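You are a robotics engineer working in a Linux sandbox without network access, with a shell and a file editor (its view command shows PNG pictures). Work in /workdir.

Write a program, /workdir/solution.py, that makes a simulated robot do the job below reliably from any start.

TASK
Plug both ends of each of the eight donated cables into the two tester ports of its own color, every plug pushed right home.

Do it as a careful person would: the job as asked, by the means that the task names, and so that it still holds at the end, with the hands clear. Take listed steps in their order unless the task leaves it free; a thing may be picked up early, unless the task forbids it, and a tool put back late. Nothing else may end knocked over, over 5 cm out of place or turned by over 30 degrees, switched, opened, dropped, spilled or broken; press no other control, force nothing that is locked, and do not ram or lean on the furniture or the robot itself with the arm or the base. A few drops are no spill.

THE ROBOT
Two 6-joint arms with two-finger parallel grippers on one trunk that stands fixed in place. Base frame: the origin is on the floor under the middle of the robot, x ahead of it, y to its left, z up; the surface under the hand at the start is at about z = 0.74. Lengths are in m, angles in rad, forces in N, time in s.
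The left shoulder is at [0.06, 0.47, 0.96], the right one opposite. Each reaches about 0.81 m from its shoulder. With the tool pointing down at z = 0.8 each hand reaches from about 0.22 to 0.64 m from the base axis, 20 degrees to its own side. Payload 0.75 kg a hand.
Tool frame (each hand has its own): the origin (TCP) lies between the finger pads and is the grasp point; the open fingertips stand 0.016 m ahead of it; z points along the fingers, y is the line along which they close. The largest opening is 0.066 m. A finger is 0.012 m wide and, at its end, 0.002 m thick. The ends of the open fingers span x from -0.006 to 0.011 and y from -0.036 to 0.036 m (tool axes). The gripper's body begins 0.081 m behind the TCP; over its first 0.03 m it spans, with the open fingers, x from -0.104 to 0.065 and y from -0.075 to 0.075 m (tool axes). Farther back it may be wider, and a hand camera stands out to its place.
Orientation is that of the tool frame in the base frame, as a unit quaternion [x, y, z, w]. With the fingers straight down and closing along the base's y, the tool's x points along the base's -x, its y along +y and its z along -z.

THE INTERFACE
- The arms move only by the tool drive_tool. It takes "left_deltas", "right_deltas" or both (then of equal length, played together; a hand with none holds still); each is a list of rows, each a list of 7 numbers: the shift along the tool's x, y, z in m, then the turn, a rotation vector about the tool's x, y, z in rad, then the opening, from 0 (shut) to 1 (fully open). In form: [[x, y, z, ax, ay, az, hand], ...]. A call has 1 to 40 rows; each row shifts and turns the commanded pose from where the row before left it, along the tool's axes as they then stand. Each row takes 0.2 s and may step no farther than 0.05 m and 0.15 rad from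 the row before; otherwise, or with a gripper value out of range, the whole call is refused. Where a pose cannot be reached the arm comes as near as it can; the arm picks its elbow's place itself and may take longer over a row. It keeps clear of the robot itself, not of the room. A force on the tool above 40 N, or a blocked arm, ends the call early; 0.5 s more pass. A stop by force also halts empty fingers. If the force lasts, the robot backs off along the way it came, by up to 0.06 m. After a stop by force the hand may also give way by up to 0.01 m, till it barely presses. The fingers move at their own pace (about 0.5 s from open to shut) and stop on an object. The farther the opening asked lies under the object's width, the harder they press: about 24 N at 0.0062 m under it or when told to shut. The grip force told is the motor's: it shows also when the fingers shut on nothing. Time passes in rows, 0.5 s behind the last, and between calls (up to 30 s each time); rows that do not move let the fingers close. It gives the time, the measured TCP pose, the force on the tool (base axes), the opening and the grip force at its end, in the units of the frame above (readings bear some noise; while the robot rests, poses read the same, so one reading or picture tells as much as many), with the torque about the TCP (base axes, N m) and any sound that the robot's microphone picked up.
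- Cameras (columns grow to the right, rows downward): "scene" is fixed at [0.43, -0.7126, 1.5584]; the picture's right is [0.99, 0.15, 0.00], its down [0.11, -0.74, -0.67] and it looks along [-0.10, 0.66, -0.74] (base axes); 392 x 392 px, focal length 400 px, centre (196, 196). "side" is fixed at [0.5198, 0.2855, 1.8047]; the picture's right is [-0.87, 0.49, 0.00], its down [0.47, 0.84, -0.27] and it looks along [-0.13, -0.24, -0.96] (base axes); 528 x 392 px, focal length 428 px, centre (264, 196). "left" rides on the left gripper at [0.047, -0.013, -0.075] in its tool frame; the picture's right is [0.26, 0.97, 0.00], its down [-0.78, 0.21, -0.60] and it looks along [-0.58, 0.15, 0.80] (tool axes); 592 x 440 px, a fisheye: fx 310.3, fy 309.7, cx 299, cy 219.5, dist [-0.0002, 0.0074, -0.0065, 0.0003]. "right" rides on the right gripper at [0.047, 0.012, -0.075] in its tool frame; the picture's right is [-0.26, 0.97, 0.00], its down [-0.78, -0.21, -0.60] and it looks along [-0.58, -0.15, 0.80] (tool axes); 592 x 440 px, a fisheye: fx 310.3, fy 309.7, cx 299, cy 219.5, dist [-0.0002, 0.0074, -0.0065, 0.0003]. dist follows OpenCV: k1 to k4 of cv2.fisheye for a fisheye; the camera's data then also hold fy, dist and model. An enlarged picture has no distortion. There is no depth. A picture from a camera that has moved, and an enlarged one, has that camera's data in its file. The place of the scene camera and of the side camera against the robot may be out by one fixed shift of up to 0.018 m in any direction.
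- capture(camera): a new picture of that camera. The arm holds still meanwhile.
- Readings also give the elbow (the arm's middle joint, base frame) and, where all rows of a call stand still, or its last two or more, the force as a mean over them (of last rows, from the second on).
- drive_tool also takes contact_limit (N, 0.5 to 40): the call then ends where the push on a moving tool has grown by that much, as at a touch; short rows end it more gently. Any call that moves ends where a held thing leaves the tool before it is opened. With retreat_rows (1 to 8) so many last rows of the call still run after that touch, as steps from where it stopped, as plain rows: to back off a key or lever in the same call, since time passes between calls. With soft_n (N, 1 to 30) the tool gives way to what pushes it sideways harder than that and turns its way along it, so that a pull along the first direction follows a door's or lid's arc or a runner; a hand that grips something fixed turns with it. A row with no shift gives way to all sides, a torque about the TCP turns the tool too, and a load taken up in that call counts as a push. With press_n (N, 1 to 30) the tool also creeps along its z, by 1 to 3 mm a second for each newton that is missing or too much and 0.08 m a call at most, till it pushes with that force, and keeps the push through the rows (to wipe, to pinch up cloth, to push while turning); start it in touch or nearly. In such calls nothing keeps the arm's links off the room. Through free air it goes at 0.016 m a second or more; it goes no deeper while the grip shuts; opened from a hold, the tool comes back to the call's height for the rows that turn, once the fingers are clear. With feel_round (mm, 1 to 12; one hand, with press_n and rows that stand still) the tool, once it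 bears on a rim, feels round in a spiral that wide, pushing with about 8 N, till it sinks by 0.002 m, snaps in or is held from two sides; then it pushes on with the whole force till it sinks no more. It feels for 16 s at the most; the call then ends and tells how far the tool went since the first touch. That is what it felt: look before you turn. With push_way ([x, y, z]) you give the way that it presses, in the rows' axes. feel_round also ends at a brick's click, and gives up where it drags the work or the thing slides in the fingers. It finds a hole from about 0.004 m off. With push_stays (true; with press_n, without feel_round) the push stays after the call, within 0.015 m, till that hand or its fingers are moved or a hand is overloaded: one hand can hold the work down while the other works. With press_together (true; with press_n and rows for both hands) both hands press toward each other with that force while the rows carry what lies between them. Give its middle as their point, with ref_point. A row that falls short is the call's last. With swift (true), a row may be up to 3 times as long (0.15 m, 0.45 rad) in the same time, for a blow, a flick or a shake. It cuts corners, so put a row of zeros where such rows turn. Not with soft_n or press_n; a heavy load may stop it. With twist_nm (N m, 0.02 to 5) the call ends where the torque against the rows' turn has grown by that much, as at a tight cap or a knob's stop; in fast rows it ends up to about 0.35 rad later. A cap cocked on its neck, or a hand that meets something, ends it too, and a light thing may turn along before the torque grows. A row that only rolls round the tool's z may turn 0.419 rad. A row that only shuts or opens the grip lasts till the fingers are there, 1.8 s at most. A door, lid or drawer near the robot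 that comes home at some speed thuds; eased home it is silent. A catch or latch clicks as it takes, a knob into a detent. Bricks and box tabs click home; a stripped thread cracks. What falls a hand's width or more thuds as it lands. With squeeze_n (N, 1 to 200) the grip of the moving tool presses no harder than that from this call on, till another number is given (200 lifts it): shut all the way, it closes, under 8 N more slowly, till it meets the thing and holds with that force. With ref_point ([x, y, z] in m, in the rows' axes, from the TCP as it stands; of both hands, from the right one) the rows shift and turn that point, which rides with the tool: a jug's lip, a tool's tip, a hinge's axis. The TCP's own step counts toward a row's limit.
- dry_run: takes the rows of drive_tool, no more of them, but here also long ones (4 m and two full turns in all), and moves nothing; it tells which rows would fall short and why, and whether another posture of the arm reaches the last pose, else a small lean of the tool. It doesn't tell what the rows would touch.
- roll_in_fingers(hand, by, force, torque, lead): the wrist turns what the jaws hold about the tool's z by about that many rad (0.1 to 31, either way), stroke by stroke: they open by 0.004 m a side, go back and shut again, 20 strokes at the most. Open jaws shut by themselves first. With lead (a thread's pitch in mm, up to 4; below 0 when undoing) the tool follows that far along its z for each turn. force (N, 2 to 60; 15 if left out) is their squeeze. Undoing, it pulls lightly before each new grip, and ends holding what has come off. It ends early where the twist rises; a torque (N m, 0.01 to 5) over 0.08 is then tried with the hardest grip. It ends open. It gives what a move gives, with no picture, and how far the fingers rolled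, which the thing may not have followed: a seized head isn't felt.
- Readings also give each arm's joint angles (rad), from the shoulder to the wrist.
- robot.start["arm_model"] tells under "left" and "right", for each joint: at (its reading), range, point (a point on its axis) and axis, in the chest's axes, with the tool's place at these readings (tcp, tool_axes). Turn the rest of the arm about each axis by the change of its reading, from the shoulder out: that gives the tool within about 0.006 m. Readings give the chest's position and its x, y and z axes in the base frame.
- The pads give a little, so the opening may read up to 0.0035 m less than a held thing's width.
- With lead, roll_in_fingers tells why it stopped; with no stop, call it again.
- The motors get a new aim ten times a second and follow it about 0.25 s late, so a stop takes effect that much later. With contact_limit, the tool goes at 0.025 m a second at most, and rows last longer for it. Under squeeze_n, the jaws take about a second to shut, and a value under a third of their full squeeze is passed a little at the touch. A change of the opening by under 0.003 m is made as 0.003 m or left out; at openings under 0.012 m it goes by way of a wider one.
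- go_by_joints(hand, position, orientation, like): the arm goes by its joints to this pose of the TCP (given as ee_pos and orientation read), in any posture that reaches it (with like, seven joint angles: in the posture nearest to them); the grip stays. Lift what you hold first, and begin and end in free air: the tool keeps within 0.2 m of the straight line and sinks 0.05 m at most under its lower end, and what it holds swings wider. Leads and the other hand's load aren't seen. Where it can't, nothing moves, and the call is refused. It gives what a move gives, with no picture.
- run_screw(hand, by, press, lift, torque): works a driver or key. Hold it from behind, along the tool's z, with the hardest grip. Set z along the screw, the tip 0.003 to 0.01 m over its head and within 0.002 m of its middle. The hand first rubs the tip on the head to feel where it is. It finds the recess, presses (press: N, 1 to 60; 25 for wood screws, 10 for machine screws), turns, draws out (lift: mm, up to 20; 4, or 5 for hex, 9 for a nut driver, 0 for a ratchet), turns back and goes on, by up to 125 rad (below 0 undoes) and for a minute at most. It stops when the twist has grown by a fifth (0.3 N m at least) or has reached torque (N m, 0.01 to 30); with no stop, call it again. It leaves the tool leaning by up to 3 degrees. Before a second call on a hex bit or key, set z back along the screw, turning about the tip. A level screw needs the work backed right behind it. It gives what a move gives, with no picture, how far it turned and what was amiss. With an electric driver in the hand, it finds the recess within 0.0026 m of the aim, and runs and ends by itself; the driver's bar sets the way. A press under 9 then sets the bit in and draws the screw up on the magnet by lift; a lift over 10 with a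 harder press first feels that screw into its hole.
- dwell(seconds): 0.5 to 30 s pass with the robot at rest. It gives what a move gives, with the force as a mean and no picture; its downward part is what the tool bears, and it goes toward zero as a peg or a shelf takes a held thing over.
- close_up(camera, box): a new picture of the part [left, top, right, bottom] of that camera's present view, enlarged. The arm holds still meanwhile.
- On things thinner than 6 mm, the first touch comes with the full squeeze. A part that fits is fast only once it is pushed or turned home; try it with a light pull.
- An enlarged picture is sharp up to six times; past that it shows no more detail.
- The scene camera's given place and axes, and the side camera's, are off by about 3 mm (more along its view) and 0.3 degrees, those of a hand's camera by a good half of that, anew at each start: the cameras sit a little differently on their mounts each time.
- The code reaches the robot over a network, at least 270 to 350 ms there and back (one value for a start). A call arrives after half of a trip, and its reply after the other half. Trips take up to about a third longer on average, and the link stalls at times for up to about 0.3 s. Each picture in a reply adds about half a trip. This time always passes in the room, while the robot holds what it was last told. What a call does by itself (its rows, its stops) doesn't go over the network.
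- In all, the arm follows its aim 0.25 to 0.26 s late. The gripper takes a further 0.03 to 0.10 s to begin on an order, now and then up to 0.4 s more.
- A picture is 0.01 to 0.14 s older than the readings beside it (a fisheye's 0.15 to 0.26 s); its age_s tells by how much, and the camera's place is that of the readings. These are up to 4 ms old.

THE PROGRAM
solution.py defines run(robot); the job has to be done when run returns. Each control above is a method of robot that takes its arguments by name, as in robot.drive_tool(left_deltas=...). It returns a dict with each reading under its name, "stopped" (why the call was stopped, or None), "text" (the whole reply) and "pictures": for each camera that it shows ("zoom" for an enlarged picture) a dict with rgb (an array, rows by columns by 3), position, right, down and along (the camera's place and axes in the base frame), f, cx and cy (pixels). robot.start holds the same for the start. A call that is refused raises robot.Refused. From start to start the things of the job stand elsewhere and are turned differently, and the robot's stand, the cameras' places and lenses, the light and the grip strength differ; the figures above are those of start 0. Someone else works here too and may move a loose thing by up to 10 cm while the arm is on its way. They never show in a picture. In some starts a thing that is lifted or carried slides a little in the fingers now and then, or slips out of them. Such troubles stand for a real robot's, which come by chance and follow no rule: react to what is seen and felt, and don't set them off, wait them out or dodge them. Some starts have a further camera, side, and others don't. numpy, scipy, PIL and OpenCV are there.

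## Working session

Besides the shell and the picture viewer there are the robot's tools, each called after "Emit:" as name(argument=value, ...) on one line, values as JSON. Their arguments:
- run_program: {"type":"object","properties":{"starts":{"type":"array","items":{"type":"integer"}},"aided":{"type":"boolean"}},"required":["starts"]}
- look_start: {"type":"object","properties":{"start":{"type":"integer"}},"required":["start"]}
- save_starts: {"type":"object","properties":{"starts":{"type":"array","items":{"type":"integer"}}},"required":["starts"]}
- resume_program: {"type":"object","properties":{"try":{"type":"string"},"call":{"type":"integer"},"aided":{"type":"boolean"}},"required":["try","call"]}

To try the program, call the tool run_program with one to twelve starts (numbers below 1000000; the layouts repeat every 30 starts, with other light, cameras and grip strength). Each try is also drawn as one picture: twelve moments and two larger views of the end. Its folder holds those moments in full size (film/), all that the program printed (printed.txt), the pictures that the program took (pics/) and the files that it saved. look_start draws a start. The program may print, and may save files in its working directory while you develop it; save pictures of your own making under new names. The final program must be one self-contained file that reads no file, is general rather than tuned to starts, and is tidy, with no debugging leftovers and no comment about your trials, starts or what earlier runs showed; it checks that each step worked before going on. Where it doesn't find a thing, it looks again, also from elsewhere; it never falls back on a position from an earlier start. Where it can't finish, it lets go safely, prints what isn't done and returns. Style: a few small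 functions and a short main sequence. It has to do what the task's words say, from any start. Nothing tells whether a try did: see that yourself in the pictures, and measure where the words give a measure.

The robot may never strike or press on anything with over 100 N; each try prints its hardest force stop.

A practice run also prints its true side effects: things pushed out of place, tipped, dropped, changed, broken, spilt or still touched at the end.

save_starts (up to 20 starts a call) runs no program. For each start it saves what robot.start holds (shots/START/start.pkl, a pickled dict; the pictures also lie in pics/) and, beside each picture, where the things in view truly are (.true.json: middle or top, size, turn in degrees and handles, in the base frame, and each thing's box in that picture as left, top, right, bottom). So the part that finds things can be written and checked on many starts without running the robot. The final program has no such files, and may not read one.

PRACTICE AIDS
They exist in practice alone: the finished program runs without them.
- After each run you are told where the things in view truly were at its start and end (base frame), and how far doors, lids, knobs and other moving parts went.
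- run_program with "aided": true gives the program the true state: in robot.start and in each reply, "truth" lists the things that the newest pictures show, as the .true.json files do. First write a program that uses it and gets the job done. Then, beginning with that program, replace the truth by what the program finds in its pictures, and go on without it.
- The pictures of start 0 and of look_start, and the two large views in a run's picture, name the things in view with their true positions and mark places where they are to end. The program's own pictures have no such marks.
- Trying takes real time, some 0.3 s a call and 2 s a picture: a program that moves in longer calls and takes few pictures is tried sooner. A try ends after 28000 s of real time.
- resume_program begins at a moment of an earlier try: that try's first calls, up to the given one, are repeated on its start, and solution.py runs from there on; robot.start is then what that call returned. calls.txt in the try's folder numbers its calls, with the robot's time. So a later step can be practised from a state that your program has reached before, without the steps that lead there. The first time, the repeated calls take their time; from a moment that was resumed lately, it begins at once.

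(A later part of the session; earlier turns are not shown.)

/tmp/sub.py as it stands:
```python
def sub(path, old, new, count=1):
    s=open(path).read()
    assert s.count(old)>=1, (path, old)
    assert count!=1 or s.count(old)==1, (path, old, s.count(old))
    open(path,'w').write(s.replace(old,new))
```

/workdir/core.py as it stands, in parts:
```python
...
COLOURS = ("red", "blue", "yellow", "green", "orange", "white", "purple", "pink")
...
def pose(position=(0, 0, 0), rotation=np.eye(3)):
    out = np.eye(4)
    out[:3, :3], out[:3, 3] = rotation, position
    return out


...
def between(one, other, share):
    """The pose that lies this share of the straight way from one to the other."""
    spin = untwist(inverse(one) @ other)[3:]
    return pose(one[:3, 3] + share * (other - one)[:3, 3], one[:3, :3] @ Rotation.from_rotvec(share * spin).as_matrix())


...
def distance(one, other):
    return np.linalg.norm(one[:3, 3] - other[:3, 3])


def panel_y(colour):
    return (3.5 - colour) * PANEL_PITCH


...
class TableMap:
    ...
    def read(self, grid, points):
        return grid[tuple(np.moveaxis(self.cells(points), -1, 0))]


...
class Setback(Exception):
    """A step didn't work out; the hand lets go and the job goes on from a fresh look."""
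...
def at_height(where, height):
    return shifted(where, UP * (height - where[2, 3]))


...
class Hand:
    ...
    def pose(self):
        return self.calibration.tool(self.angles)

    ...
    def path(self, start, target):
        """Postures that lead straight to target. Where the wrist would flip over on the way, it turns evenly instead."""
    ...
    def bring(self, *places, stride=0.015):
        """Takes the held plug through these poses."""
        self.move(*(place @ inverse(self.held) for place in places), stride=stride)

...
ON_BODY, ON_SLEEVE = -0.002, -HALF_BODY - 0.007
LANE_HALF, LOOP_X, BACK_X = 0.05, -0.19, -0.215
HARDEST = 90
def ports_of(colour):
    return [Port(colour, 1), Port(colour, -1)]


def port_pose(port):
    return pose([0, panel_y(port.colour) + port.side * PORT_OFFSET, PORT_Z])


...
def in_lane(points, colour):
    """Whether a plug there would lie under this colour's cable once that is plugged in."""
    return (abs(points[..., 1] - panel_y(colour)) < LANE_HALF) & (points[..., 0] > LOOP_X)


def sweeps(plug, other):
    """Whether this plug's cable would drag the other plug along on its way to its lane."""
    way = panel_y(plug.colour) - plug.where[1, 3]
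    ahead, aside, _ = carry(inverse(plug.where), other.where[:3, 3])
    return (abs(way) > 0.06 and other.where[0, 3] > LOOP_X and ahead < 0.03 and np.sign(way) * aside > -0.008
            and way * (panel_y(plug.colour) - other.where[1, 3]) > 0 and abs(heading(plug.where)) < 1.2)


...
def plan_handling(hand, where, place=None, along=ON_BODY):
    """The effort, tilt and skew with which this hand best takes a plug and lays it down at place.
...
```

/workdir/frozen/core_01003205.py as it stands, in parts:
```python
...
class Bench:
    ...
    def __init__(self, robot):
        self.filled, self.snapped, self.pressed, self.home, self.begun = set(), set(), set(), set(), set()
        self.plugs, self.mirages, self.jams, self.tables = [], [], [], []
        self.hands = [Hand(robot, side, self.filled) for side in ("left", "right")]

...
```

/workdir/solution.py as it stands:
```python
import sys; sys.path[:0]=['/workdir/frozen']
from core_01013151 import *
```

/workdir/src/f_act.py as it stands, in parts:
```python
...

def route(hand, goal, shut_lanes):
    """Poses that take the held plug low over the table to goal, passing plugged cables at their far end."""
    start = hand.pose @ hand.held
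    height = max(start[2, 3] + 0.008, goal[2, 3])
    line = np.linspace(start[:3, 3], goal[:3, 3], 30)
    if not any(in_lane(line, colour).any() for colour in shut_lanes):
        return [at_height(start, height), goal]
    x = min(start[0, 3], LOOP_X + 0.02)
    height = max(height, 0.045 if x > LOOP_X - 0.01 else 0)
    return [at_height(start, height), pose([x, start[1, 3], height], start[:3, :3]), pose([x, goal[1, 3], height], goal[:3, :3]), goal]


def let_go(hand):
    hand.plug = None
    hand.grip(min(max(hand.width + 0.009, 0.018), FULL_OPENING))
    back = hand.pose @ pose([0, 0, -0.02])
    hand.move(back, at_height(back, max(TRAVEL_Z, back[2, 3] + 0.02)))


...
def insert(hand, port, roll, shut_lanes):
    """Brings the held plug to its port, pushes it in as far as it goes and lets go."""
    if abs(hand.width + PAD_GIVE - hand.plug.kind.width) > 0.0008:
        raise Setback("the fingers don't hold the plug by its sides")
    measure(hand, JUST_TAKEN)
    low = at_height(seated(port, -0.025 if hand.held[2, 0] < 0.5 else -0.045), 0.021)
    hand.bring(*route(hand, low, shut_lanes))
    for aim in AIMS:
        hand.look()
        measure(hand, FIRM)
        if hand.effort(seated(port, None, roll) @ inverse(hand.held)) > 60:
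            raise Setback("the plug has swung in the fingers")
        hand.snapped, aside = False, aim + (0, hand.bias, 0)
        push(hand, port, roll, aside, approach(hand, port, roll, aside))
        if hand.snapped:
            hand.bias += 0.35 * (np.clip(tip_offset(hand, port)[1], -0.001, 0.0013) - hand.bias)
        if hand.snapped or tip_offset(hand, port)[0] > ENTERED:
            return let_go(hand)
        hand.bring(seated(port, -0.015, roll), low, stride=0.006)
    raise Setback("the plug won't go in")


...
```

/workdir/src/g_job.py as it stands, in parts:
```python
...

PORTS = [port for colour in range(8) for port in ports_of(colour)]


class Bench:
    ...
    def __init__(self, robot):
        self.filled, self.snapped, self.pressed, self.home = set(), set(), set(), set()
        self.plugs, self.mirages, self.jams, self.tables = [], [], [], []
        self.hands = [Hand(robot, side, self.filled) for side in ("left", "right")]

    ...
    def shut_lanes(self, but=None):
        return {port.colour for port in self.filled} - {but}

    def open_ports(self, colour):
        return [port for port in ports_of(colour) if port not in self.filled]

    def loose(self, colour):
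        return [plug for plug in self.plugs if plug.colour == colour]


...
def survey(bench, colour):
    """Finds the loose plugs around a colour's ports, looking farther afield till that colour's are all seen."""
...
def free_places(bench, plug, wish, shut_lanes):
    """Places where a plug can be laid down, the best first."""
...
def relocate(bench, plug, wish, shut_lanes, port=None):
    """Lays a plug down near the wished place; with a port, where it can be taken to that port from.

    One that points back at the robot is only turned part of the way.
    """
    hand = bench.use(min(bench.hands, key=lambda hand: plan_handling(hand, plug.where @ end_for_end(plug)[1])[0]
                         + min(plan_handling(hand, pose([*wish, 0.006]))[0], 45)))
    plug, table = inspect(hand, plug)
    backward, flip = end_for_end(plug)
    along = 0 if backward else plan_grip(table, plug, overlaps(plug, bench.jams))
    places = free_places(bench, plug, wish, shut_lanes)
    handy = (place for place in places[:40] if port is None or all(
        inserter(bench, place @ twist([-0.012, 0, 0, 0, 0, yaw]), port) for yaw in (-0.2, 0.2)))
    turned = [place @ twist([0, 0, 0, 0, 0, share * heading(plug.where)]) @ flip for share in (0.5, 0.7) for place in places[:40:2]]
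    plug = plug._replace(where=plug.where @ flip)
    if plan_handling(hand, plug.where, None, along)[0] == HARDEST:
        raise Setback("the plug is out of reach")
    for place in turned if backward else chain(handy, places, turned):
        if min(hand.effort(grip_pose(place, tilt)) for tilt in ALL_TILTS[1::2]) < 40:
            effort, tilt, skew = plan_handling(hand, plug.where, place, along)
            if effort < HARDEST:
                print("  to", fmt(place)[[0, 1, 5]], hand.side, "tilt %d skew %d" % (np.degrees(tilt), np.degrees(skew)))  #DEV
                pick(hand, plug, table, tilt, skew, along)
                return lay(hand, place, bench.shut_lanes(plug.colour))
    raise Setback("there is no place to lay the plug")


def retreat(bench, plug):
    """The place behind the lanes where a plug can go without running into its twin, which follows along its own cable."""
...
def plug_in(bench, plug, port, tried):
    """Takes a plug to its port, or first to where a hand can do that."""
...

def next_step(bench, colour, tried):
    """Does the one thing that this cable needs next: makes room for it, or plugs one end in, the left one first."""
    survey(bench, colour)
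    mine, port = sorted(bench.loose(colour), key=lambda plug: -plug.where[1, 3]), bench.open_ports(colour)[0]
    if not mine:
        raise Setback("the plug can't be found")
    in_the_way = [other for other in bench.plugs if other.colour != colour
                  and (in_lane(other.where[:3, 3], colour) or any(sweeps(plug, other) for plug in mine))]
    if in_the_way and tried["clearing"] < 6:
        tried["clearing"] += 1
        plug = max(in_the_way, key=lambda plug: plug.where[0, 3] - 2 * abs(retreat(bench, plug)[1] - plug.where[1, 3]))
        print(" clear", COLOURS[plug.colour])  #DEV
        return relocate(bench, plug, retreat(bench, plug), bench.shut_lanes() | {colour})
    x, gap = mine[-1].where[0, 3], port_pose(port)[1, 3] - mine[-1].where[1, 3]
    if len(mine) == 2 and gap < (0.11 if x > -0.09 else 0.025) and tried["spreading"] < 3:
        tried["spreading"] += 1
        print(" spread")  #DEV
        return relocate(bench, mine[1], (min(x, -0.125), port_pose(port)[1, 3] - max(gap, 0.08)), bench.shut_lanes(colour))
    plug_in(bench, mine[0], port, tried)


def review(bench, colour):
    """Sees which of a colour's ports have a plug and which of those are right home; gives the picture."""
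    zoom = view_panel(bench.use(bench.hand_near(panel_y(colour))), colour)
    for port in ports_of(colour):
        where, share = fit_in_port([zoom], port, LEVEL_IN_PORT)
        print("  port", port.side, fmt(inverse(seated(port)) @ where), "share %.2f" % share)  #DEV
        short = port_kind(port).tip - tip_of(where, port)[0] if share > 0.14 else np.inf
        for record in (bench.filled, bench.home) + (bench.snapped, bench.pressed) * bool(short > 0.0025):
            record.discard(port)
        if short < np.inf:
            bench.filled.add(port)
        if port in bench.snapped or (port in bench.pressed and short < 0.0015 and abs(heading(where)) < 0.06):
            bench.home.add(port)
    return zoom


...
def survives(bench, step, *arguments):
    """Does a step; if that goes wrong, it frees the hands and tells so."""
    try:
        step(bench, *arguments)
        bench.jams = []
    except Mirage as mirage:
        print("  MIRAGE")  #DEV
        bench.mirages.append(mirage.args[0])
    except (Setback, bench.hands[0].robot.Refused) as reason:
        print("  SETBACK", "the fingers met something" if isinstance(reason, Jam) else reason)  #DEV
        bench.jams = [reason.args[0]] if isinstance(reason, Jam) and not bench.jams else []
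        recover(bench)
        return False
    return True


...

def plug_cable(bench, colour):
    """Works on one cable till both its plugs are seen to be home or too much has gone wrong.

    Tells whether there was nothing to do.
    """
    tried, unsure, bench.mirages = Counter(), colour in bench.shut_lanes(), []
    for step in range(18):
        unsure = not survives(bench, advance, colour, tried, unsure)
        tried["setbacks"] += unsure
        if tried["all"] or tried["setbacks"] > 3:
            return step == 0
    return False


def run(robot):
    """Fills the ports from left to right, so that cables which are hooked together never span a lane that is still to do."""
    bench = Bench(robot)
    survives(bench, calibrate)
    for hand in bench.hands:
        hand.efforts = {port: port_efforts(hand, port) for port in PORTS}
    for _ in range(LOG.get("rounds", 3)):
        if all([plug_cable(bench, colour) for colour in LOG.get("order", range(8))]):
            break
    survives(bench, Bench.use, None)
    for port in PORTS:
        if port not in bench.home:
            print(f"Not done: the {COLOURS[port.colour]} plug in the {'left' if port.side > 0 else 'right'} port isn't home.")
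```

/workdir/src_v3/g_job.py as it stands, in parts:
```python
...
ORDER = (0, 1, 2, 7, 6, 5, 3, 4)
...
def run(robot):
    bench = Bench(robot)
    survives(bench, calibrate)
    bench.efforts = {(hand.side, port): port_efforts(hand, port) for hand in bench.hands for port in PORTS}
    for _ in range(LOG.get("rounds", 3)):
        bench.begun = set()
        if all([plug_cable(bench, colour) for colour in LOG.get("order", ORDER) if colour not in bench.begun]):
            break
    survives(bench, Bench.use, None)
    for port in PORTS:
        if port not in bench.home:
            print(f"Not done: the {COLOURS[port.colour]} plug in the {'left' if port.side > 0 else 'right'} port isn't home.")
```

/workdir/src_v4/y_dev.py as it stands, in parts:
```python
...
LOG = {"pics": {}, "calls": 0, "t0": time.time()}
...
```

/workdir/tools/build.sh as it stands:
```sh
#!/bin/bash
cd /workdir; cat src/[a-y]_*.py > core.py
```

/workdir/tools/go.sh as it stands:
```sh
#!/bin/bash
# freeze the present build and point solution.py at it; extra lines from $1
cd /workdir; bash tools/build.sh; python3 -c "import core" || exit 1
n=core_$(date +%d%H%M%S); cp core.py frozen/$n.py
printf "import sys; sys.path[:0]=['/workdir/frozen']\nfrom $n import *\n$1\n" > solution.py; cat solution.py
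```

```bash
cd /workdir && cat src/a_base.py src/b_tester.py
```

```text
"""Plug both ends of eight cables into the tester ports of their own colour.

All work is done in the tester's frame: origin on the table under the middle of the port face,
x into the tester, y to the left, z up. Each hand camera finds its own pose from the printed face,
which corrects the arm's readings.
"""
from collections import Counter, namedtuple
from itertools import chain

import cv2
import numpy as np
from scipy import ndimage
from scipy.spatial.transform import Rotation

COLOURS = ("red", "blue", "yellow", "green", "orange", "white", "purple", "pink")
HUES = (1, 222, 46, 133, 21, None, 267, 333)
WHITE, PINK, DARK, GREY = 5, 7, 8, 9

TABLE_Z, TABLE_EDGE = 0.74, -0.3
FACE_HALF_LENGTH, FACE_BOTTOM, FACE_TOP = 0.378, 0.0012, 0.1088
PANEL_PITCH, PORT_OFFSET, PORT_Z = 0.09, 0.0225, 0.0515
PANEL_HALF, BEZEL_HALF = (0.0421, 0.01826), (0.0127, 0.0096)


# ---------------------------------------------------------------- geometry

def pose(position=(0, 0, 0), rotation=np.eye(3)):
    out = np.eye(4)
    out[:3, :3], out[:3, 3] = rotation, position
    return out


def turn(axis, angle):
    return Rotation.from_euler(axis, angle).as_matrix()


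def twist(six):
    return pose(six[:3], Rotation.from_rotvec(six[3:6]).as_matrix())


def untwist(matrix):
    return np.r_[matrix[:3, 3], Rotation.from_matrix(matrix[:3, :3]).as_rotvec()]


def inverse(matrix):
    return pose(-matrix[:3, 3] @ matrix[:3, :3], matrix[:3, :3].T)


def between(one, other, share):
    """The pose that lies this share of the straight way from one to the other."""
    spin = untwist(inverse(one) @ other)[3:]
    return pose(one[:3, 3] + share * (other - one)[:3, 3], one[:3, :3] @ Rotation.from_rotvec(share * spin).as_matrix())


def carry(matrix, points):
    return np.asarray(points) @ matrix[:3, :3].T + matrix[:3, 3]


def unit(vectors):
    return vectors / np.maximum(np.linalg.norm(vectors, axis=-1, keepdims=True), 1e-12)


def distance(one, other):
    return np.linalg.norm(one[:3, 3] - other[:3, 3])


def panel_y(colour):
    return (3.5 - colour) * PANEL_PITCH


def slopes(function, x):
    at = function(x)
    return at, np.transpose([(function(x + 1e-6 * e) - at) / 1e-6 for e in np.eye(len(x))])


def robust_fit(residuals, prior, scale, x, rounds=5):
    """Gauss-Newton from x with a Cauchy loss and a prior covariance about zero; gives the result and its covariance."""
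    stiffness = np.linalg.inv(prior)
    for _ in range(rounds):
        r, jac = slopes(residuals, x)
        weight = 1 / (scale ** 2 + r ** 2)
        normal = jac.T @ (jac * weight[:, None]) + stiffness
        x = x - np.linalg.solve(normal, jac.T @ (weight * r) + stiffness @ x)
    return x, np.linalg.inv(normal)


def spread(*sigmas):
    return np.diag(np.hstack(sigmas) ** 2)


# ---------------------------------------------------------------- pictures

class View:
    """A colour-balanced picture with its lens and its pose."""

    def __init__(self, picture, gains=None):
        axes = np.array([picture["right"], picture["down"], picture["along"]], float).T
        self.read = pose(picture["position"], Rotation.from_matrix(axes).as_matrix())
        self.pose = self.read
        self.focal = np.array([picture["f"], picture.get("fy", picture["f"])], float)
        self.centre = np.array([picture["cx"], picture["cy"]]) - 0.5
        self.dist = np.array(picture["dist"]) if picture.get("model") == "fisheye" else None
        raw = np.asarray(picture["rgb"], np.float32) / 255
        self.gains = grey_gains(raw) if gains is None else gains
        self.rgb = np.minimum(raw * self.gains, np.float32(self.gains.min()))
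        self.size = np.array(raw.shape[1::-1])

    def bend(self, angle):
        return 1 + sum(k * angle ** (2 * i + 2) for i, k in enumerate(self.dist))

    def project(self, points, at=None):
        at = self.pose if at is None else at
        d = (np.asarray(points) - at[:3, 3]) @ at[:3, :3]
        if self.dist is None:
            return d[..., :2] / np.maximum(d[..., 2:], 1e-4) * self.focal + self.centre
        radius = np.maximum(np.hypot(d[..., 0], d[..., 1]), 1e-9)
        angle = np.minimum(np.arctan2(radius, d[..., 2]), 1.5)
        return d[..., :2] * (angle * self.bend(angle) / radius)[..., None] * self.focal + self.centre

    def hit(self, pixels, height):
        """Where the rays through these pixels meet the level plane at this height."""
        flat = (np.asarray(pixels, float) - self.centre) / self.focal
        if self.dist is not None:
            radius = np.maximum(np.linalg.norm(flat, axis=-1, keepdims=True), 1e-9)
            flat = flat * np.tan(radius / self.bend(radius)) / radius
        rays = np.concatenate([flat, np.ones_like(flat[..., :1])], -1) @ self.pose[:3, :3].T
        return self.pose[:3, 3] + rays * (height - self.pose[2, 3]) / rays[..., 2:]

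    def inside(self, pixels, margin=2):
        return np.all((pixels >= margin) & (pixels <= self.size - 1 - margin), axis=-1)

    def sample(self, pixels, image=None, how=cv2.INTER_LINEAR):
        pixels = np.asarray(pixels, np.float32)
        return cv2.remap(self.rgb if image is None else image, pixels[..., 0], pixels[..., 1], how)


def grey_gains(rgb):
    top, low = rgb.max(2), rgb.min(2)
    grey = rgb[(low > 0.7 * top) & (top > 0.3) & (top < 0.93)]
    if len(grey) < 500:
        return np.ones(3, np.float32)
    tint = np.median(grey / grey.mean(1, keepdims=True), axis=0)
    return (1 / tint).astype(np.float32)


def classify(rgb):
    """Gives each pixel a cable colour, DARK or GREY. White is left to the caller: it depends on the surroundings."""
    hue, saturation, value = np.moveaxis(cv2.cvtColor(np.ascontiguousarray(rgb), cv2.COLOR_RGB2HSV), -1, 0)
    labels = np.where(value < 0.3, DARK, GREY).astype(np.uint8)
    vivid = saturation * value > 0.09
    for colour, (below, above, least) in {0: (12, 9, 0.45), 1: (20, 17, 0.35), 2: (11, 18, 0.42), 3: (25, 22, 0.3),
                                          4: (10, 12, 0.52), 6: (20, 22, 0.3), 7: (25, 14, 0.17)}.items():
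        off = (hue - HUES[colour] + 180) % 360 - 180
        labels[vivid & (off > -below) & (off < above) & (saturation > least)] = colour
    return labels


def find_steps(signal, width):
    """Strength and sub-sample place of each falling step along the rows of signal."""
    kernel = np.r_[np.ones(width), 0, -np.ones(width)] / width
    drop = ndimage.correlate1d(signal, kernel, axis=1, mode="nearest")
    before, after = np.roll(drop, 1, 1), np.roll(drop, -1, 1)
    peak = (drop >= before) & (drop > after)
    peak[:, :width + 1] = peak[:, -width - 1:] = False
    shift = 0.5 * (before - after) / np.minimum(before + after - 2 * drop, -1e-6)
    return np.where(peak, drop, 0), np.arange(signal.shape[1]) + np.clip(shift, -0.5, 0.5)


# ---------------------------------------------------------------- the tester

def face_edges():
    """Points on the face's printed edges, their bright-to-dark directions and the colour of the bright side."""
    rows = []

    def rectangle(y, half, sign, colour, corner):
        for side in (-1, 1):
            rows.extend((y + t, PORT_Z + side * half[1], 0, side * sign, colour)
                        for t in np.arange(corner - half[0], half[0] - corner + 1e-4, 0.0035))
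            rows.extend((y + side * half[0], PORT_Z + t, side * sign, 0, colour)
                        for t in np.arange(corner - half[1], half[1] - corner + 1e-4, 0.0025))

    for colour in range(8):
        rectangle(panel_y(colour), PANEL_HALF, 1, colour, 0.0057)
        for side in (-1, 1):
            rectangle(panel_y(colour) + side * PORT_OFFSET, BEZEL_HALF, -1, colour, 0.0039)
    for y in np.arange(-0.37, 0.371, 0.005):
        rows += [(y, FACE_BOTTOM, 0, 1, GREY), (y, FACE_TOP, 0, -1, GREY)]
    rows = np.array(rows)
    flat = np.zeros((len(rows), 1))
    colours = np.where(rows[:, 4] == WHITE, GREY, rows[:, 4]).astype(int)
    return np.hstack([flat, rows[:, :2]]), np.hstack([flat, rows[:, 2:4]]), colours


FACE_POINTS, FACE_NORMALS, FACE_COLOURS = face_edges()


def match_face(view, reach):
    """Looks up to reach pixels either side of each model edge for the real one."""
    pixels = view.project(FACE_POINTS)
    along = view.project(FACE_POINTS + 1e-4 * np.cross(FACE_NORMALS, (1, 0, 0))) - pixels
    across = view.project(FACE_POINTS + 1e-4 * FACE_NORMALS) - pixels
    normals = unit(along[:, ::-1] * (1, -1))
    scale = np.sum(normals * across, axis=1) * 10
    normals *= np.sign(scale)[:, None]
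    index = np.flatnonzero(view.inside(pixels, 4) & (abs(scale) > 0.3))
    if not len(index):
        return index, np.zeros((0, 2)), np.zeros((0, 2))
    offsets = np.arange(-reach - 4, reach + 4.1, 0.5)
    profile = view.sample(pixels[index, None] + normals[index, None] * offsets[:, None])
    value = profile.max(2)
    strength, place = find_steps(value, 3)
    bright, dark = np.roll(value, 5, 1), np.roll(value, -5, 1)
    labels = np.roll(classify(profile), 5, 1)
    strength *= (labels == FACE_COLOURS[index, None]) & (bright > 1.4 * dark) & (dark > 0.02)
    strength *= abs(offsets) <= reach
    best = np.argmax(np.minimum(strength, 0.1) * (1 - 0.3 * abs(offsets) / reach) + 0.02 * strength, axis=1)
    rows = np.arange(len(index))
    found = strength[rows, best] > 0.03
    index, shift = index[found], offsets[0] + 0.5 * place[rows, best][found]
    return index, pixels[index] + normals[index] * shift[:, None], normals[index]


def snap_face(view, reach):
    """Turns the view by up to reach pixels so that the panels' colours lie inside their model edges."""
    panel = abs(FACE_POINTS[:, 2] - PORT_Z) < 0.03
    bright = view.project((FACE_POINTS - 0.0025 * FACE_NORMALS)[panel])
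    dark = view.project((FACE_POINTS + 0.0025 * FACE_NORMALS)[panel])
    seen = view.inside(bright, -reach) & (np.linalg.norm(bright - dark, axis=1) > 1.5)
    labels = np.pad(classify(view.rgb), 3 * reach + 200, constant_values=DARK)
    shifts = np.stack(np.meshgrid(*[np.arange(-reach, reach + 1, 2)] * 2), -1).reshape(-1, 2)

    def shows(pixels):
        at = np.clip(np.rint(pixels[seen]), -2 * reach - 190, view.size + 2 * reach + 190).astype(int)
        at = at[None] + shifts[:, None] + 3 * reach + 200
        return labels[at[..., 1], at[..., 0]] == FACE_COLOURS[panel][seen]

    score = (shows(bright) & ~shows(dark)) @ np.where(FACE_COLOURS[panel][seen] == GREY, 0.4, 1)
    du, dv = shifts[np.argmax(score * (1 - 0.2 * np.linalg.norm(shifts, axis=1) / reach))] / view.focal
    view.pose = view.pose @ twist([0, 0, 0, dv, -du, 0])


def track_face(view, expected, prior, reaches):
    """Fits the view's pose to the face, as a step from the expected pose.

    Gives the step, its covariance, and how many coloured edge points agree with it.
    """
    step, doubt, agree = untwist(inverse(expected) @ view.pose), prior, 0
    for reach in reaches:
        index, pixels, normals = match_face(view, reach)
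        if len(index) < 12:
            return step, prior, 0

        def residuals(x):
            return np.sum((view.project(FACE_POINTS[index], expected @ twist(x)) - pixels) * normals, axis=1)

        step, doubt = robust_fit(residuals, prior, max(0.25 * reach, 0.7), step)
        view.pose = expected @ twist(step)
        agree = np.sum((abs(residuals(step)) < 0.8) & (FACE_COLOURS[index] != GREY))
    return step, doubt, agree


def search_tester(view):
    """Candidate poses of the tester in the base frame, best first, from the colours of its panels and top strips."""
    points, colours = [], []
    for colour in (c for c in range(8) if c != WHITE):
        y = panel_y(colour)
        points += [(0, y + dy, PORT_Z + dz) for dy, dz in ((0, 0), (-0.03, 0.014), (0.03, -0.014))]
        points += [(0.016, y + dy, FACE_TOP) for dy in (-0.03, 0, 0.03)]
        colours += [colour] * 6
    labels = classify(view.rgb)
    maps = np.array([cv2.GaussianBlur((labels == c).astype(np.float32), (0, 0), 2.5) for c in range(8)])
    maps = np.minimum(maps, 0.5)
    shifts = np.stack(np.meshgrid(np.arange(0.36, 0.76, 0.007), np.arange(-0.3, 0.3, 0.01),
                                  TABLE_Z + np.array([-0.02, 0, 0.02])), -1).reshape(-1, 3)
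    found = []
    for yaw in np.radians(np.arange(-24, 25, 3)):
        pixels = view.project((np.array(points) @ turn("z", yaw).T)[None] + shifts[:, None])
        column, row = np.moveaxis(np.clip(np.rint(pixels), 0, view.size - 1).astype(int), -1, 0)
        score = (maps[colours, row, column] * view.inside(pixels)).sum(1)
        found.append((score.max(), pose(shifts[score.argmax()], turn("z", yaw))))
    return [where for _, where in sorted(found, key=lambda item: -item[0])[:4]]


def locate_tester(view):
    """Sets the view's pose with no prior knowledge; gives the number of edge points that agree."""
    results = []
    for where in search_tester(view):
        view.pose = inverse(where) @ view.read
        agree = track_face(view, view.pose, spread([0.02] * 3, [0.05] * 3), (8, 6, 4, 3, 2, 2))[2]
        results.append((agree, view.pose))
    agree, view.pose = max(results, key=lambda item: item[0])
    return agree
```

```bash
cd /workdir && cat src/c_kin.py src/c_plug.py src/c_spot.py
```

```text
# ---------------------------------------------------------------- kinematics

class Chain:
    """The six moving joints of an arm, in the base frame."""

    def __init__(self, start, side):
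        model = start["arm_model"][side]
        self.used = [i for i, axis in enumerate(model["axis"]) if np.any(axis)]
        chest = pose(start["chest position"], np.array(start["chest axes"]).T)
        self.home, self.limits = np.array(model["at"])[self.used], np.array(model["range"])[self.used]
        self.axes = unit(np.array(model["axis"])[self.used] @ chest[:3, :3].T)
        self.points = carry(chest, np.array(model["point"])[self.used])
        self.tool = chest @ pose(model["tcp"], Rotation.from_matrix(np.array(model["tool_axes"]).T).as_matrix())

    def forward(self, angles):
        """The tool's pose and its Jacobian (shift, then turn, in base axes)."""
        moved, axes, points = np.eye(4), [], []
        turns = Rotation.from_rotvec(self.axes * (angles - self.home)[:, None]).as_matrix()
        for axis, point, rotation in zip(self.axes, self.points, turns):
            axes.append(moved[:3, :3] @ axis)
            points.append(carry(moved, point))
            moved = moved @ pose(point - rotation @ point, rotation)
        tool = moved @ self.tool
        return tool, np.vstack([np.cross(axes, tool[:3, 3] - points).T, np.transpose(axes)])

    def solve(self, target, angles):
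        """Joint angles near the given ones for a tool pose, and how far they miss it."""
        for _ in range(25):
            tool, jac = self.forward(angles)
            error = np.r_[target[:3, 3] - tool[:3, 3], Rotation.from_matrix(target[:3, :3] @ tool[:3, :3].T).as_rotvec()]
            miss = np.linalg.norm(error * (1, 1, 1, 0.2, 0.2, 0.2))
            if miss < 2e-6:
                break
            step = np.linalg.solve(jac.T @ jac + 1e-5 * np.eye(6), jac.T @ error)
            angles = np.clip(angles + step * min(1, 0.4 / max(abs(step).max(), 1e-9)), *self.limits.T)
        return angles, miss


class Calibration:
    """Learns, from every picture of the tester, how an arm's readings are off.

    The errors are the base's place in the tester's frame, an offset of each joint and the camera's seat.
    """

    def __init__(self, chain, view):
        self.chain, self.base = chain, view.pose @ inverse(view.read)
        self.errors = np.zeros(18)
        self.doubt = spread([0.04] * 3, [0.1] * 3, [0.015, 0.015, 0.015, 0.06, 0.04, 0.04], [0.0017] * 3, [0.003] * 3)

    def origin(self):
        return self.base @ twist(self.errors[:6])

    def tool(self, angles, errors=None):
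        """Where the tool truly stands, in the tester's frame, at these joint readings."""
        errors = self.errors if errors is None else errors
        return self.base @ twist(errors[:6]) @ self.chain.forward(angles + errors[6:12])[0]

    def angles(self, tool, near):
        """The joint readings that put the tool there, and how far they miss it."""
        angles, miss = self.chain.solve(inverse(self.origin()) @ tool, near + self.errors[6:12])
        return angles - self.errors[6:12], miss

    def camera(self, view, angles, errors=None):
        errors = self.errors if errors is None else errors
        return self.tool(angles, errors) @ twist(errors[12:]) @ inverse(self.chain.forward(angles)[0]) @ view.read

    def learn(self, view, angles):
        """Sets the view's pose, from the tester's face if it shows; tells whether it did."""
        self.doubt[6:12, 6:12] += spread([0.0002] * 6)
        view.pose = expected = self.camera(view, angles)
        _, jac = slopes(lambda x: untwist(inverse(expected) @ self.camera(view, angles, x)), self.errors)
        prior = jac @ self.doubt @ jac.T + spread([0.0004] * 3, [0.0015] * 3)
        for search in (np.trace(prior[:3, :3]) > 0.003 ** 2, True):
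            view.pose = expected
            if search:
                snap_face(view, 50)
            step, doubt, agree = track_face(view, expected, prior, (10, 6, 4, 3, 2, 2) if search else (5, 3, 2))
            self.last = (agree, step, step @ np.linalg.solve(prior, step))
            if agree >= 25 and step @ np.linalg.solve(prior, step) < 60:
                gain = self.doubt @ jac.T @ np.linalg.inv(prior)
                self.errors = self.errors + gain @ step
                self.doubt = self.doubt - gain @ (prior - doubt) @ gain.T
                return True
        view.pose = expected
        return False


# ---------------------------------------------------------------- plugs

Kind = namedtuple("Kind", "name round width height tip")
USB_A = Kind("USB-A", False, 0.017, 0.0109, 0.009)
USB_C = Kind("USB-C", False, 0.014, 0.0102, 0.006)
NETWORK = Kind("network", False, 0.015, 0.0138, 0.013)
VIDEO = Kind("video", False, 0.021, 0.0118, 0.009)
SMALL_JACK = Kind("small jack", True, 0.0122, 0.0122, 0.014)
LARGE_JACK = Kind("large jack", True, 0.0147, 0.0147, 0.030)
BARREL = Kind("barrel", True, 0.0128, 0.0128, 0.010)
PORT_KINDS = ((USB_A, USB_C), (NETWORK,) * 2, (SMALL_JACK,) * 2, (VIDEO,) * 2,
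              (LARGE_JACK,) * 2, (USB_C,) * 2, (BARREL,) * 2, (USB_A, BARREL))
HALF_BODY, SLEEVE_LENGTH, CORNER = 0.014, 0.012, 0.0019


def ring(x, radius, count=32):
    angles = np.arange(count) * 2 * np.pi / count
    return np.c_[np.full(count, x), radius * np.cos(angles), radius * np.sin(angles)]


def body_points(kind):
    """Points whose hull is the plug's body; the origin is its middle, x points to the tip."""
    core = np.array([HALF_BODY, kind.width / 2, kind.height / 2]) - CORNER
    if kind.round:
        front = [ring(core[0] + CORNER * np.sin(a), core[1] + CORNER * np.cos(a)) for a in np.linspace(0, np.pi / 2, 4)]
        return np.vstack(front + [ring(-0.0123, kind.width / 2), ring(-HALF_BODY, core[1])])
    eighth = unit(np.array([(i, j, 4 - i - j) for i in range(5) for j in range(5 - i)], float))
    signs = np.array([(i, j, k) for i in (-1, 1) for j in (-1, 1) for k in (-1, 1)])
    return ((core + CORNER * eighth)[None] * signs[:, None]).reshape(-1, 3)


SLEEVE = np.vstack([ring(-HALF_BODY, 0.0044, 12), ring(-HALF_BODY - SLEEVE_LENGTH, 0.0028, 12)])


def outline(view, kind, where, count=120):
    """Evenly spaced points of the body's silhouette: in the plug's frame, in the picture, and their outward normals."""
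    points = body_points(kind)
    pixels = view.project(carry(where, points))
    hull = cv2.convexHull(pixels.astype(np.float32), returnPoints=False)[:, 0]
    hull = np.r_[hull, hull[0]]
    sides = np.diff(pixels[hull], axis=0)
    run = np.r_[0, np.cumsum(np.linalg.norm(sides, axis=1))]
    at = (np.arange(count) + 0.5) * run[-1] / count
    points = np.transpose([np.interp(at, run, axis) for axis in points[hull].T])
    normals = unit(sides[np.searchsorted(run, at) - 1][:, ::-1] * (1, -1))
    pixels = view.project(carry(where, points))
    normals *= np.sign(np.sum(normals * (pixels - pixels.mean(0)), axis=1))[:, None]
    sleeve = cv2.convexHull(view.project(carry(where, SLEEVE)).astype(np.float32))
    free = np.array([cv2.pointPolygonTest(sleeve, (float(u), float(v)), True) < -0.008 * run[-1] for u, v in pixels])
    keep = free & view.inside(pixels, 3)
    return points[keep], pixels[keep], normals[keep]


def colour_signal(rgb, colour):
    """How strongly each pixel shows the given cable colour."""
    if colour == WHITE:
        return 2 * rgb.min(-1) - rgb.max(-1)
    pure = cv2.cvtColor(np.float32([[[HUES[colour], 1, 1]]]), cv2.COLOR_HSV2RGB)[0, 0]
    axis = unit(pure - pure.mean())
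    chroma = rgb - rgb.mean(-1, keepdims=True)
    along = chroma @ axis
    return along - 2 * np.maximum(abs(chroma @ np.cross(axis, unit(np.ones(3)))) - 0.15 * along, 0)


def match_outline(view, colour, kind, where, reach, part):
    """Finds the body's real edge within reach (m) of each silhouette point of that part: all, ends or rear."""
    points, pixels, normals = outline(view, kind, where)
    if part != "all":
        across = unit(view.project(carry(where, points + (0, 1e-4, 0))) - pixels)
        clear = (points[:, 0] < -0.009) | (abs(np.sum(across * normals, axis=1)) < 0.5 if part == "ends" else points[:, 0] < -0.004)
        points, pixels, normals = points[clear], pixels[clear], normals[clear]
    if not len(points):
        return points, pixels, normals
    per_metre = view.focal[0] / np.linalg.norm(where[:3, 3] - view.pose[:3, 3])
    pace = max(0.5, per_metre * reach / 25)
    reach, width = max(reach * per_metre, 2), int(np.clip(2.5 / pace, 2, 4))
    offsets = np.arange(-reach - (width + 2) * pace, reach + (width + 2.5) * pace, pace)
    signal = colour_signal(view.sample(pixels[:, None] + normals[:, None] * offsets[:, None]), colour)
    strength, place = find_steps(ndimage.gaussian_filter1d(signal, 0.7 / pace, axis=1), width)
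    level = np.percentile(signal[:, 0], 70)
    if colour == WHITE:
        strength *= np.roll(signal, width, 1) > 0.6 * level
    else:
        strength *= np.roll(signal, -2 * width, 1) < 0.6 * np.roll(signal, 2 * width, 1)
    best, rows = np.argmax(strength * (1 - 0.4 * abs(offsets) / reach), axis=1), np.arange(len(points))
    found = strength[rows, best] > max(0.025, (0.05 if colour == WHITE else 0.15) * level)
    shift = offsets[0] + pace * place[rows, best]
    return points[found], (pixels + normals * shift[:, None])[found], normals[found]


def fit_plug(views, colour, kind, where, slack, reaches, part="all", pivot=0.0):
    """Moves a plug's pose, within slack (its own axes), onto its silhouettes; gives the pose and the share that agrees.

    It turns about the point at pivot on its axis. A seventh unknown lets the silhouette swell or shrink a little,
    as it does with light and blur.
    """
    step, share, hinge = np.zeros(7), 0.0, pose(pivot * np.eye(3)[0])
    scales = [view.focal[0] / distance(where, view.pose) for view in views]

    def moved(x):
        return where @ hinge @ twist(x) @ inverse(hinge)

    def residuals(x):
        return np.hstack([np.sum((view.project(carry(moved(x), points)) - pixels) * normals, axis=1) / scale + x[6]
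                          for view, scale, (points, pixels, normals) in zip(views, scales, edges)])

    for reach in reaches:
        edges = [match_outline(view, colour, kind, moved(step), reach, part) for view in views]
        if sum(len(points) for points, _, _ in edges) < 12:
            return where, 0.0
        step, _ = robust_fit(residuals, spread(slack, 5e-5), max(0.2 * reach, 0.7 / min(scales)), step)
        share = np.sum(abs(residuals(step)) < max(0.0003, 0.8 / min(scales))) / 120 / len(views)
    return moved(step), share


# ---------------------------------------------------------------- the table from above

class TableMap:
    """What a view shows on the table, as colour labels on a millimetre grid; rows run along x, columns along y."""

    ORIGIN, SHAPE = np.array([-0.42, -0.56]), (460, 1120)

    def __init__(self, view):
        x, y = np.indices(self.SHAPE) * 0.001 + self.ORIGIN[:, None, None]
        pixels = view.project(np.dstack([x, y, np.full(self.SHAPE, 0.006)]))
        rgb = view.sample(pixels)
        self.labels = classify(rgb)
        self.seen = view.inside(pixels) & ((x < -0.006) | (abs(y) > FACE_HALF_LENGTH + 0.01))
        light = cv2.GaussianBlur(rgb.min(2), (0, 0), 0.7)
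        plain = ndimage.binary_erosion((self.labels == GREY) & self.seen, iterations=2)
        unshaded = cv2.morphologyEx(np.where(plain, light, 1), cv2.MORPH_CLOSE, np.ones((9, 9)))
        table = cv2.morphologyEx(unshaded, cv2.MORPH_OPEN, np.ones((41, 41)))
        self.labels[(self.labels == GREY) & (light > 1.13 * table + 0.01)] = WHITE
        chroma = np.ptp(rgb, axis=2)
        self.labels[(self.labels == PINK) & (chroma < 0.5 * cv2.dilate(chroma, np.ones((5, 5))))] = GREY
        self.labels[~self.seen] = DARK
        self.things = self.labels < DARK

    def cells(self, points):
        return np.clip(np.rint((points[..., :2] - self.ORIGIN) * 1000), 0, np.array(self.SHAPE) - 1).astype(int)

    def erase(self, view, points):
        """Takes the hull of these points, as the view shows it, out of things."""
        corners = self.cells(view.hit(view.project(points), 0.006))[:, ::-1].astype(np.int32)
        mask = cv2.fillConvexPoly(np.zeros(self.SHAPE, np.uint8), cv2.convexHull(corners), 1)
        self.things &= ~ndimage.binary_dilation(mask, iterations=2)

    def read(self, grid, points):
        return grid[tuple(np.moveaxis(self.cells(points), -1, 0))]


def patch(x_range, y_range, mirror=False):
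    points = np.mgrid[x_range[0]:x_range[1] + 0.1:2, y_range[0]:y_range[1] + 0.1:2].reshape(2, -1).T / 1000
    return np.vstack([points, points * (1, -1)]) if mirror else points


def spot_plugs(table, colour):
    """Rough poses of this colour's plugs, each with its score, best first."""
    gaps = ndimage.label(table.labels != colour)[0]
    mine = ((gaps == 0) | (np.bincount(gaps.ravel()) < 400)[gaps]).astype(np.float32)
    bulk = cv2.GaussianBlur(mine, (0, 0), 4)
    evidence = cv2.GaussianBlur(np.maximum(mine, 0.3 * (table.labels < DARK), dtype=np.float32), (0, 0), 0.8)
    half = 500 * max(kind.width for kind in PORT_KINDS[colour])
    core = 500 * min(kind.width for kind in PORT_KINDS[colour]) // 1 - 1
    parts = ((patch((-11, 11), (-core, core)), 1), (patch((-11, 11), (half + 2, half + 4), True), -0.5),
             (patch((-24, -16), (-1, 1)), 0.3), (patch((-26, -19), (6, 8), True), -0.3),
             (patch((16, 20), (-4, 4)), -0.4))
    points = np.vstack([part for part, _ in parts])
    weights = np.hstack([np.full(len(part), weight / len(part)) for part, weight in parts])
    yaws, shifts = np.radians(np.arange(-180, 180, 7.5)), np.mgrid[-9:10:1.5, -9:10:1.5].reshape(2, -1).T / 1000
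    turned = np.array([points @ turn("z", yaw)[:2, :2].T for yaw in yaws])
    peaks = np.argwhere((bulk > 0.5) & (bulk == cv2.dilate(bulk, np.ones((11, 11)))))
    lumpy = bulk - cv2.GaussianBlur(mine, (0, 0), 14)
    found = []
    for peak in peaks[np.argsort(-lumpy[tuple(peaks.T)])][:10] * 0.001 + table.ORIGIN:
        score = table.read(evidence, peak + shifts[:, None, None] + turned) @ weights - 0.15 * np.maximum(abs(yaws) - 1.9, 0)
        shift, yaw = np.unravel_index(score.argmax(), score.shape)
        found.append((score.max(), pose([*(peak + shifts[shift]), 0.006], turn("z", yaws[yaw]))))
    kept = []
    for score, where in sorted(found, key=lambda item: -item[0]):
        if score > 0.7 and where[0, 3] > TABLE_EDGE and all(distance(where, other) > 0.012 for _, other in kept):
            kept.append((score, where))
    return kept
```

```bash
cd /workdir && cat > /tmp/e1.py <<'EOF'
import sys; sys.path.insert(0,'/tmp')
from sub import sub
g='src/g_job.py'
sub(g,'PORTS = [port for colour in range(8) for port in ports_of(colour)]\n','PORTS = [port for colour in range(8) for port in ports_of(colour)]\nORDER = (0, 1, 2, 7, 6, 3, 5, 4)\n')
sub(g,'''        self.filled, self.snapped, self.pressed, self.home = set(), set(), set(), set()
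''','''        self.filled, self.snapped, self.pressed, self.home, self.begun = set(), set(), set(), set(), set()
''')
s=open(g).read()
a=s.index('def next_step('); b=s.index('def review(')
new='''def first_side(bench, colour):
    """The side (1 is left) to plug in first: the one that leads on the way to the lane, unless that hems its twin in."""
    mine, shut = bench.loose(colour), bench.shut_lanes()
    side = 1 if panel_y(colour) > np.mean([plug.where[1, 3] for plug in mine]) else -1
    twin = min(mine, key=lambda plug: side * plug.where[1, 3])
    return -side if colour + side in shut and colour - side not in shut and twin.where[0, 3] > LOOP_X else side


def obstacles(bench, colour):
    """The other cables' plugs that would be swept along or buried by this one; once it is half in, those near its ports."""
    mine, others = bench.loose(colour), [plug for plug in bench.plugs if plug.colour != colour]
    if colour in bench.shut_lanes():
        return [other for other in others if in_lane(other.where[:3, 3], colour) and other.where[0, 3] > -0.12]
    return [other for other in others if in_lane(other.where[:3, 3], colour) or any(sweeps(plug, other) for plug in mine)]


def can_wait_for(bench, colour, other):
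    """Whether this cable's plugs get to their ports without crossing the other's lane."""
    side = np.sign(other - colour)
    return other not in bench.begun and colour not in bench.shut_lanes() and all(
        side * (plug.where[1, 3] - panel_y(other)) > LANE_HALF for plug in bench.loose(colour))


def next_step(bench, colour, tried):
    """Does the one thing that this cable needs next: makes room for it, or plugs one end in."""
    survey(bench, colour)
    if not bench.loose(colour):
        raise Setback("the plug can't be found")
    side, in_the_way = first_side(bench, colour), obstacles(bench, colour)
    mine = sorted(bench.loose(colour), key=lambda plug: -side * plug.where[1, 3])
    port = max(bench.open_ports(colour), key=lambda port: side * port.side)
    for other in in_the_way:
        if len(mine) == 2 and can_wait_for(bench, colour, other.colour):
            print(" wait for", COLOURS[other.colour])  #DEV
            return plug_cable(bench, other.colour)
    if in_the_way and tried["clearing"] < 6:
        tried["clearing"] += 1
        plug = max(in_the_way, key=lambda plug: plug.where[0, 3] - 2 * abs(retreat(bench, plug)[1] - plug.where[1, 3]))
        print(" clear", COLOURS[plug.colour])  #DEV
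        return relocate(bench, plug, retreat(bench, plug), bench.shut_lanes() | {colour})
    x, gap = mine[-1].where[0, 3], side * (port_pose(port)[1, 3] - mine[-1].where[1, 3])
    if len(mine) == 2 and gap < (0.11 if x > -0.09 else 0.025) and tried["spreading"] < 3:
        tried["spreading"] += 1
        print(" spread")  #DEV
        room = 0.05 if colour + side in bench.shut_lanes() else max(gap, 0.08)
        return relocate(bench, mine[1], (min(x, -0.125), port_pose(port)[1, 3] - side * room), bench.shut_lanes(colour))
    plug_in(bench, mine[0], port, tried)


'''
open(g,'w').write(s[:a]+new+s[b:])
sub(g,'''    tried, unsure, bench.mirages = Counter(), colour in bench.shut_lanes(), []
''','''    tried, unsure, bench.mirages = Counter(), colour in bench.shut_lanes(), []
    bench.begun.add(colour)
''')
sub(g,'''    """Fills the ports from left to right, so that cables which are hooked together never span a lane that is still to do."""
''','''    """Fills the ports from both ends of the tester toward its middle, then goes over them again till all are home."""
''')
sub(g,'''        if all([plug_cable(bench, colour) for colour in LOG.get("order", range(8))]):
''','''        bench.begun = set()
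        if all([plug_cable(bench, colour) for colour in LOG.get("order", ORDER) if colour not in bench.begun]):
''')
sub(g,'''    places = free_places(bench, plug, wish, shut_lanes)
    handy''','''    if not backward and plan_handling(hand, plug.where, None, along)[0] == HARDEST:
        along = ON_SLEEVE
    places = free_places(bench, plug, wish, shut_lanes)
    handy''')
f='src/f_act.py'
s=open(f).read()
a=s.index('def route('); b=s.index('def let_go(')
new='''def route(hand, goal, shut_lanes, hop=0.0):
    """Poses that take the held plug low over the table to goal, passing plugged cables at their far end.

    On a long last stretch it rises to the height hop, so as not to shove loose cables ahead of it.
    """
    start = hand.pose @ hand.held
    way = [at_height(start, max(start[2, 3] + 0.008, goal[2, 3]))]
    if any(in_lane(np.linspace(start[:3, 3], goal[:3, 3], 30), colour).any() for colour in shut_lanes):
        x = min(start[0, 3], LOOP_X + 0.02)
        height = max(way[0][2, 3], 0.045 if x > LOOP_X - 0.01 else 0)
        way = [at_height(start, height), pose([x, start[1, 3], height], start[:3, :3]), pose([x, goal[1, 3], height], goal[:3, :3])]
    if hop and distance(way[-1], goal) > 0.07:
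        way += [at_height(between(way[-1], goal, share), hop) for share in (0.3, 0.95)]
    return way + [goal]


'''
open(f,'w').write(s[:a]+new+s[b:])
sub(f,'hand.bring(*route(hand, low, shut_lanes))','hand.bring(*route(hand, low, shut_lanes, 0.055))')
y='src/y_dev.py'
sub(y,'''    bench.jams = []
''','''    bench.jams = []
    bench.begun = getattr(bench, "begun", set()) - set(LOG["order"])
''')
sub(y,'''            plug_cable(bench, colour)
''','''            if colour not in bench.begun or LOG.get("again"):
                plug_cable(bench, colour)
''')
EOF
python3 /tmp/e1.py && bash tools/build.sh && python3 -c "import core" && python3 tools/sum.py 030 | tail -30
```

```text
start35 real 2500 ['cpu 66'] {'clear': 5, 'moves': 11, 'insert': 18, 'snap': 16, 'spread': 3, 'press': 2} OK
      
start36 real 5447 ['cpu 234'] {'clear': 16, 'moves': 94, 'insert': 15, 'snap': 14, 'spread': 6} NOT DONE orange-r white-r
      red@92:the fingers met something; yel@332:mirage; ora@502:the fingers missed the plug x3; ora@710:the plug can't be found; whi@740:the plug doesn't show in the finge; whi@851:the fingers missed the plug; whi@900:the plug is out of reach; whi@910:the fingers missed the plug x5; whi@2064:the arm fell short x2; whi@2093:the fingers missed the plug
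start37 real 2330 ['cpu 66'] {'clear': 8, 'moves': 12, 'insert': 16, 'snap': 15, 'spread': 4, 'press': 2} OK
      
start39 real 3094 ['cpu 98'] {'clear': 9, 'moves': 22, 'insert': 20, 'snap': 16, 'spread': 6} OK
      ora@456:the fingers missed the plug; whi@711:the fingers missed the plug; whi@725:the arm fell short x3; pur@764:the fingers missed the plug; whi@1052:the plug has swung in the fingers x2; whi@1122:the fingers missed the plug x2
start42 real 2883 ['cpu 91'] {'clear': 7, 'moves': 17, 'insert': 17, 'snap': 15, 'spread': 7, 'press': 4} OK
      whi@926:the plug doesn't show in the finge
start44 real 2797 ['cpu 93'] {'clear': 9, 'moves': 14, 'insert': 14, 'snap': 13, 'spread': 4, 'press': 1} NOT DONE white-l white-r
      whi@709:the plug can't be found x12
start49 real 2252 ['cpu 66'] {'clear': 8, 'moves': 13, 'insert': 16, 'snap': 16, 'spread': 3, 'press': 1} OK
      red@77:the fingers met something
start51 real 3826 ['cpu 84'] {'clear': 6, 'moves': 11, 'insert': 14, 'snap': 14, 'spread': 4} NOT DONE white-l white-r
      whi@607:the plug can't be found x12
start52 real 2767 ['cpu 79'] {'clear': 7, 'moves': 17, 'insert': 17, 'snap': 15, 'spread': 7, 'press': 2} OK
      ora@570:stopped in row 16 (right hand): th; whi@725:the plug doesn't show in the finge
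start54 real 2938 ['cpu 107'] {'clear': 10, 'moves': 16, 'insert': 16, 'snap': 14, 'spread': 5, 'press': 2} NOT DONE red-r
      red@106:the fingers met something; red@139:the plug can't be found x3; gre@419:mirage; red@1136:the plug can't be found x8
start56 real 2643 ['cpu 89'] {'clear': 5, 'moves': 10, 'insert': 15, 'snap': 14, 'spread': 4, 'press': 5} NOT DONE white-l white-r
      whi@739:the plug is out of reach x12
start57 real 3842 ['cpu 169'] {'clear': 15, 'moves': 29, 'insert': 21, 'snap': 16, 'spread': 7, 'press': 1} NOT DONE pink-l
      yel@283:the fingers met something; whi@826:the plug can't be found x4; pin@1114:the plug is out of reach x3; pin@1141:mirage x3; pin@1171:stopped in row 15 (right hand): th; whi@1250:the fingers don't hold the plug by; whi@1269:the fingers missed the plug; pin@1333:mirage x6; pin@1396:the plug can't be found x2; pin@1423:stopped in row 11 (right hand): th; pin@1500:mirage x5; pin@1541:the fingers missed the plug x2; pin@1635:the plug is out of reach x3
Counter({"the plug can't be found": 42, 'the plug is out of reach': 19, 'the fingers missed the plug': 18, 'mirage': 16, 'the arm fell short': 5, 'the fingers met something': 4, "the plug doesn't show in the f": 3, 'the plug has swung in the fing': 2, 'stopped in row 16 (right hand)': 1, 'stopped in row 15 (right hand)': 1, "the fingers don't hold the plu": 1, 'stopped in row 11 (right hand)': 1})
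```

```bash
cd /workdir && bash tools/go.sh
```

```text
import sys; sys.path[:0]=['/workdir/frozen']
from core_01032354 import *
```

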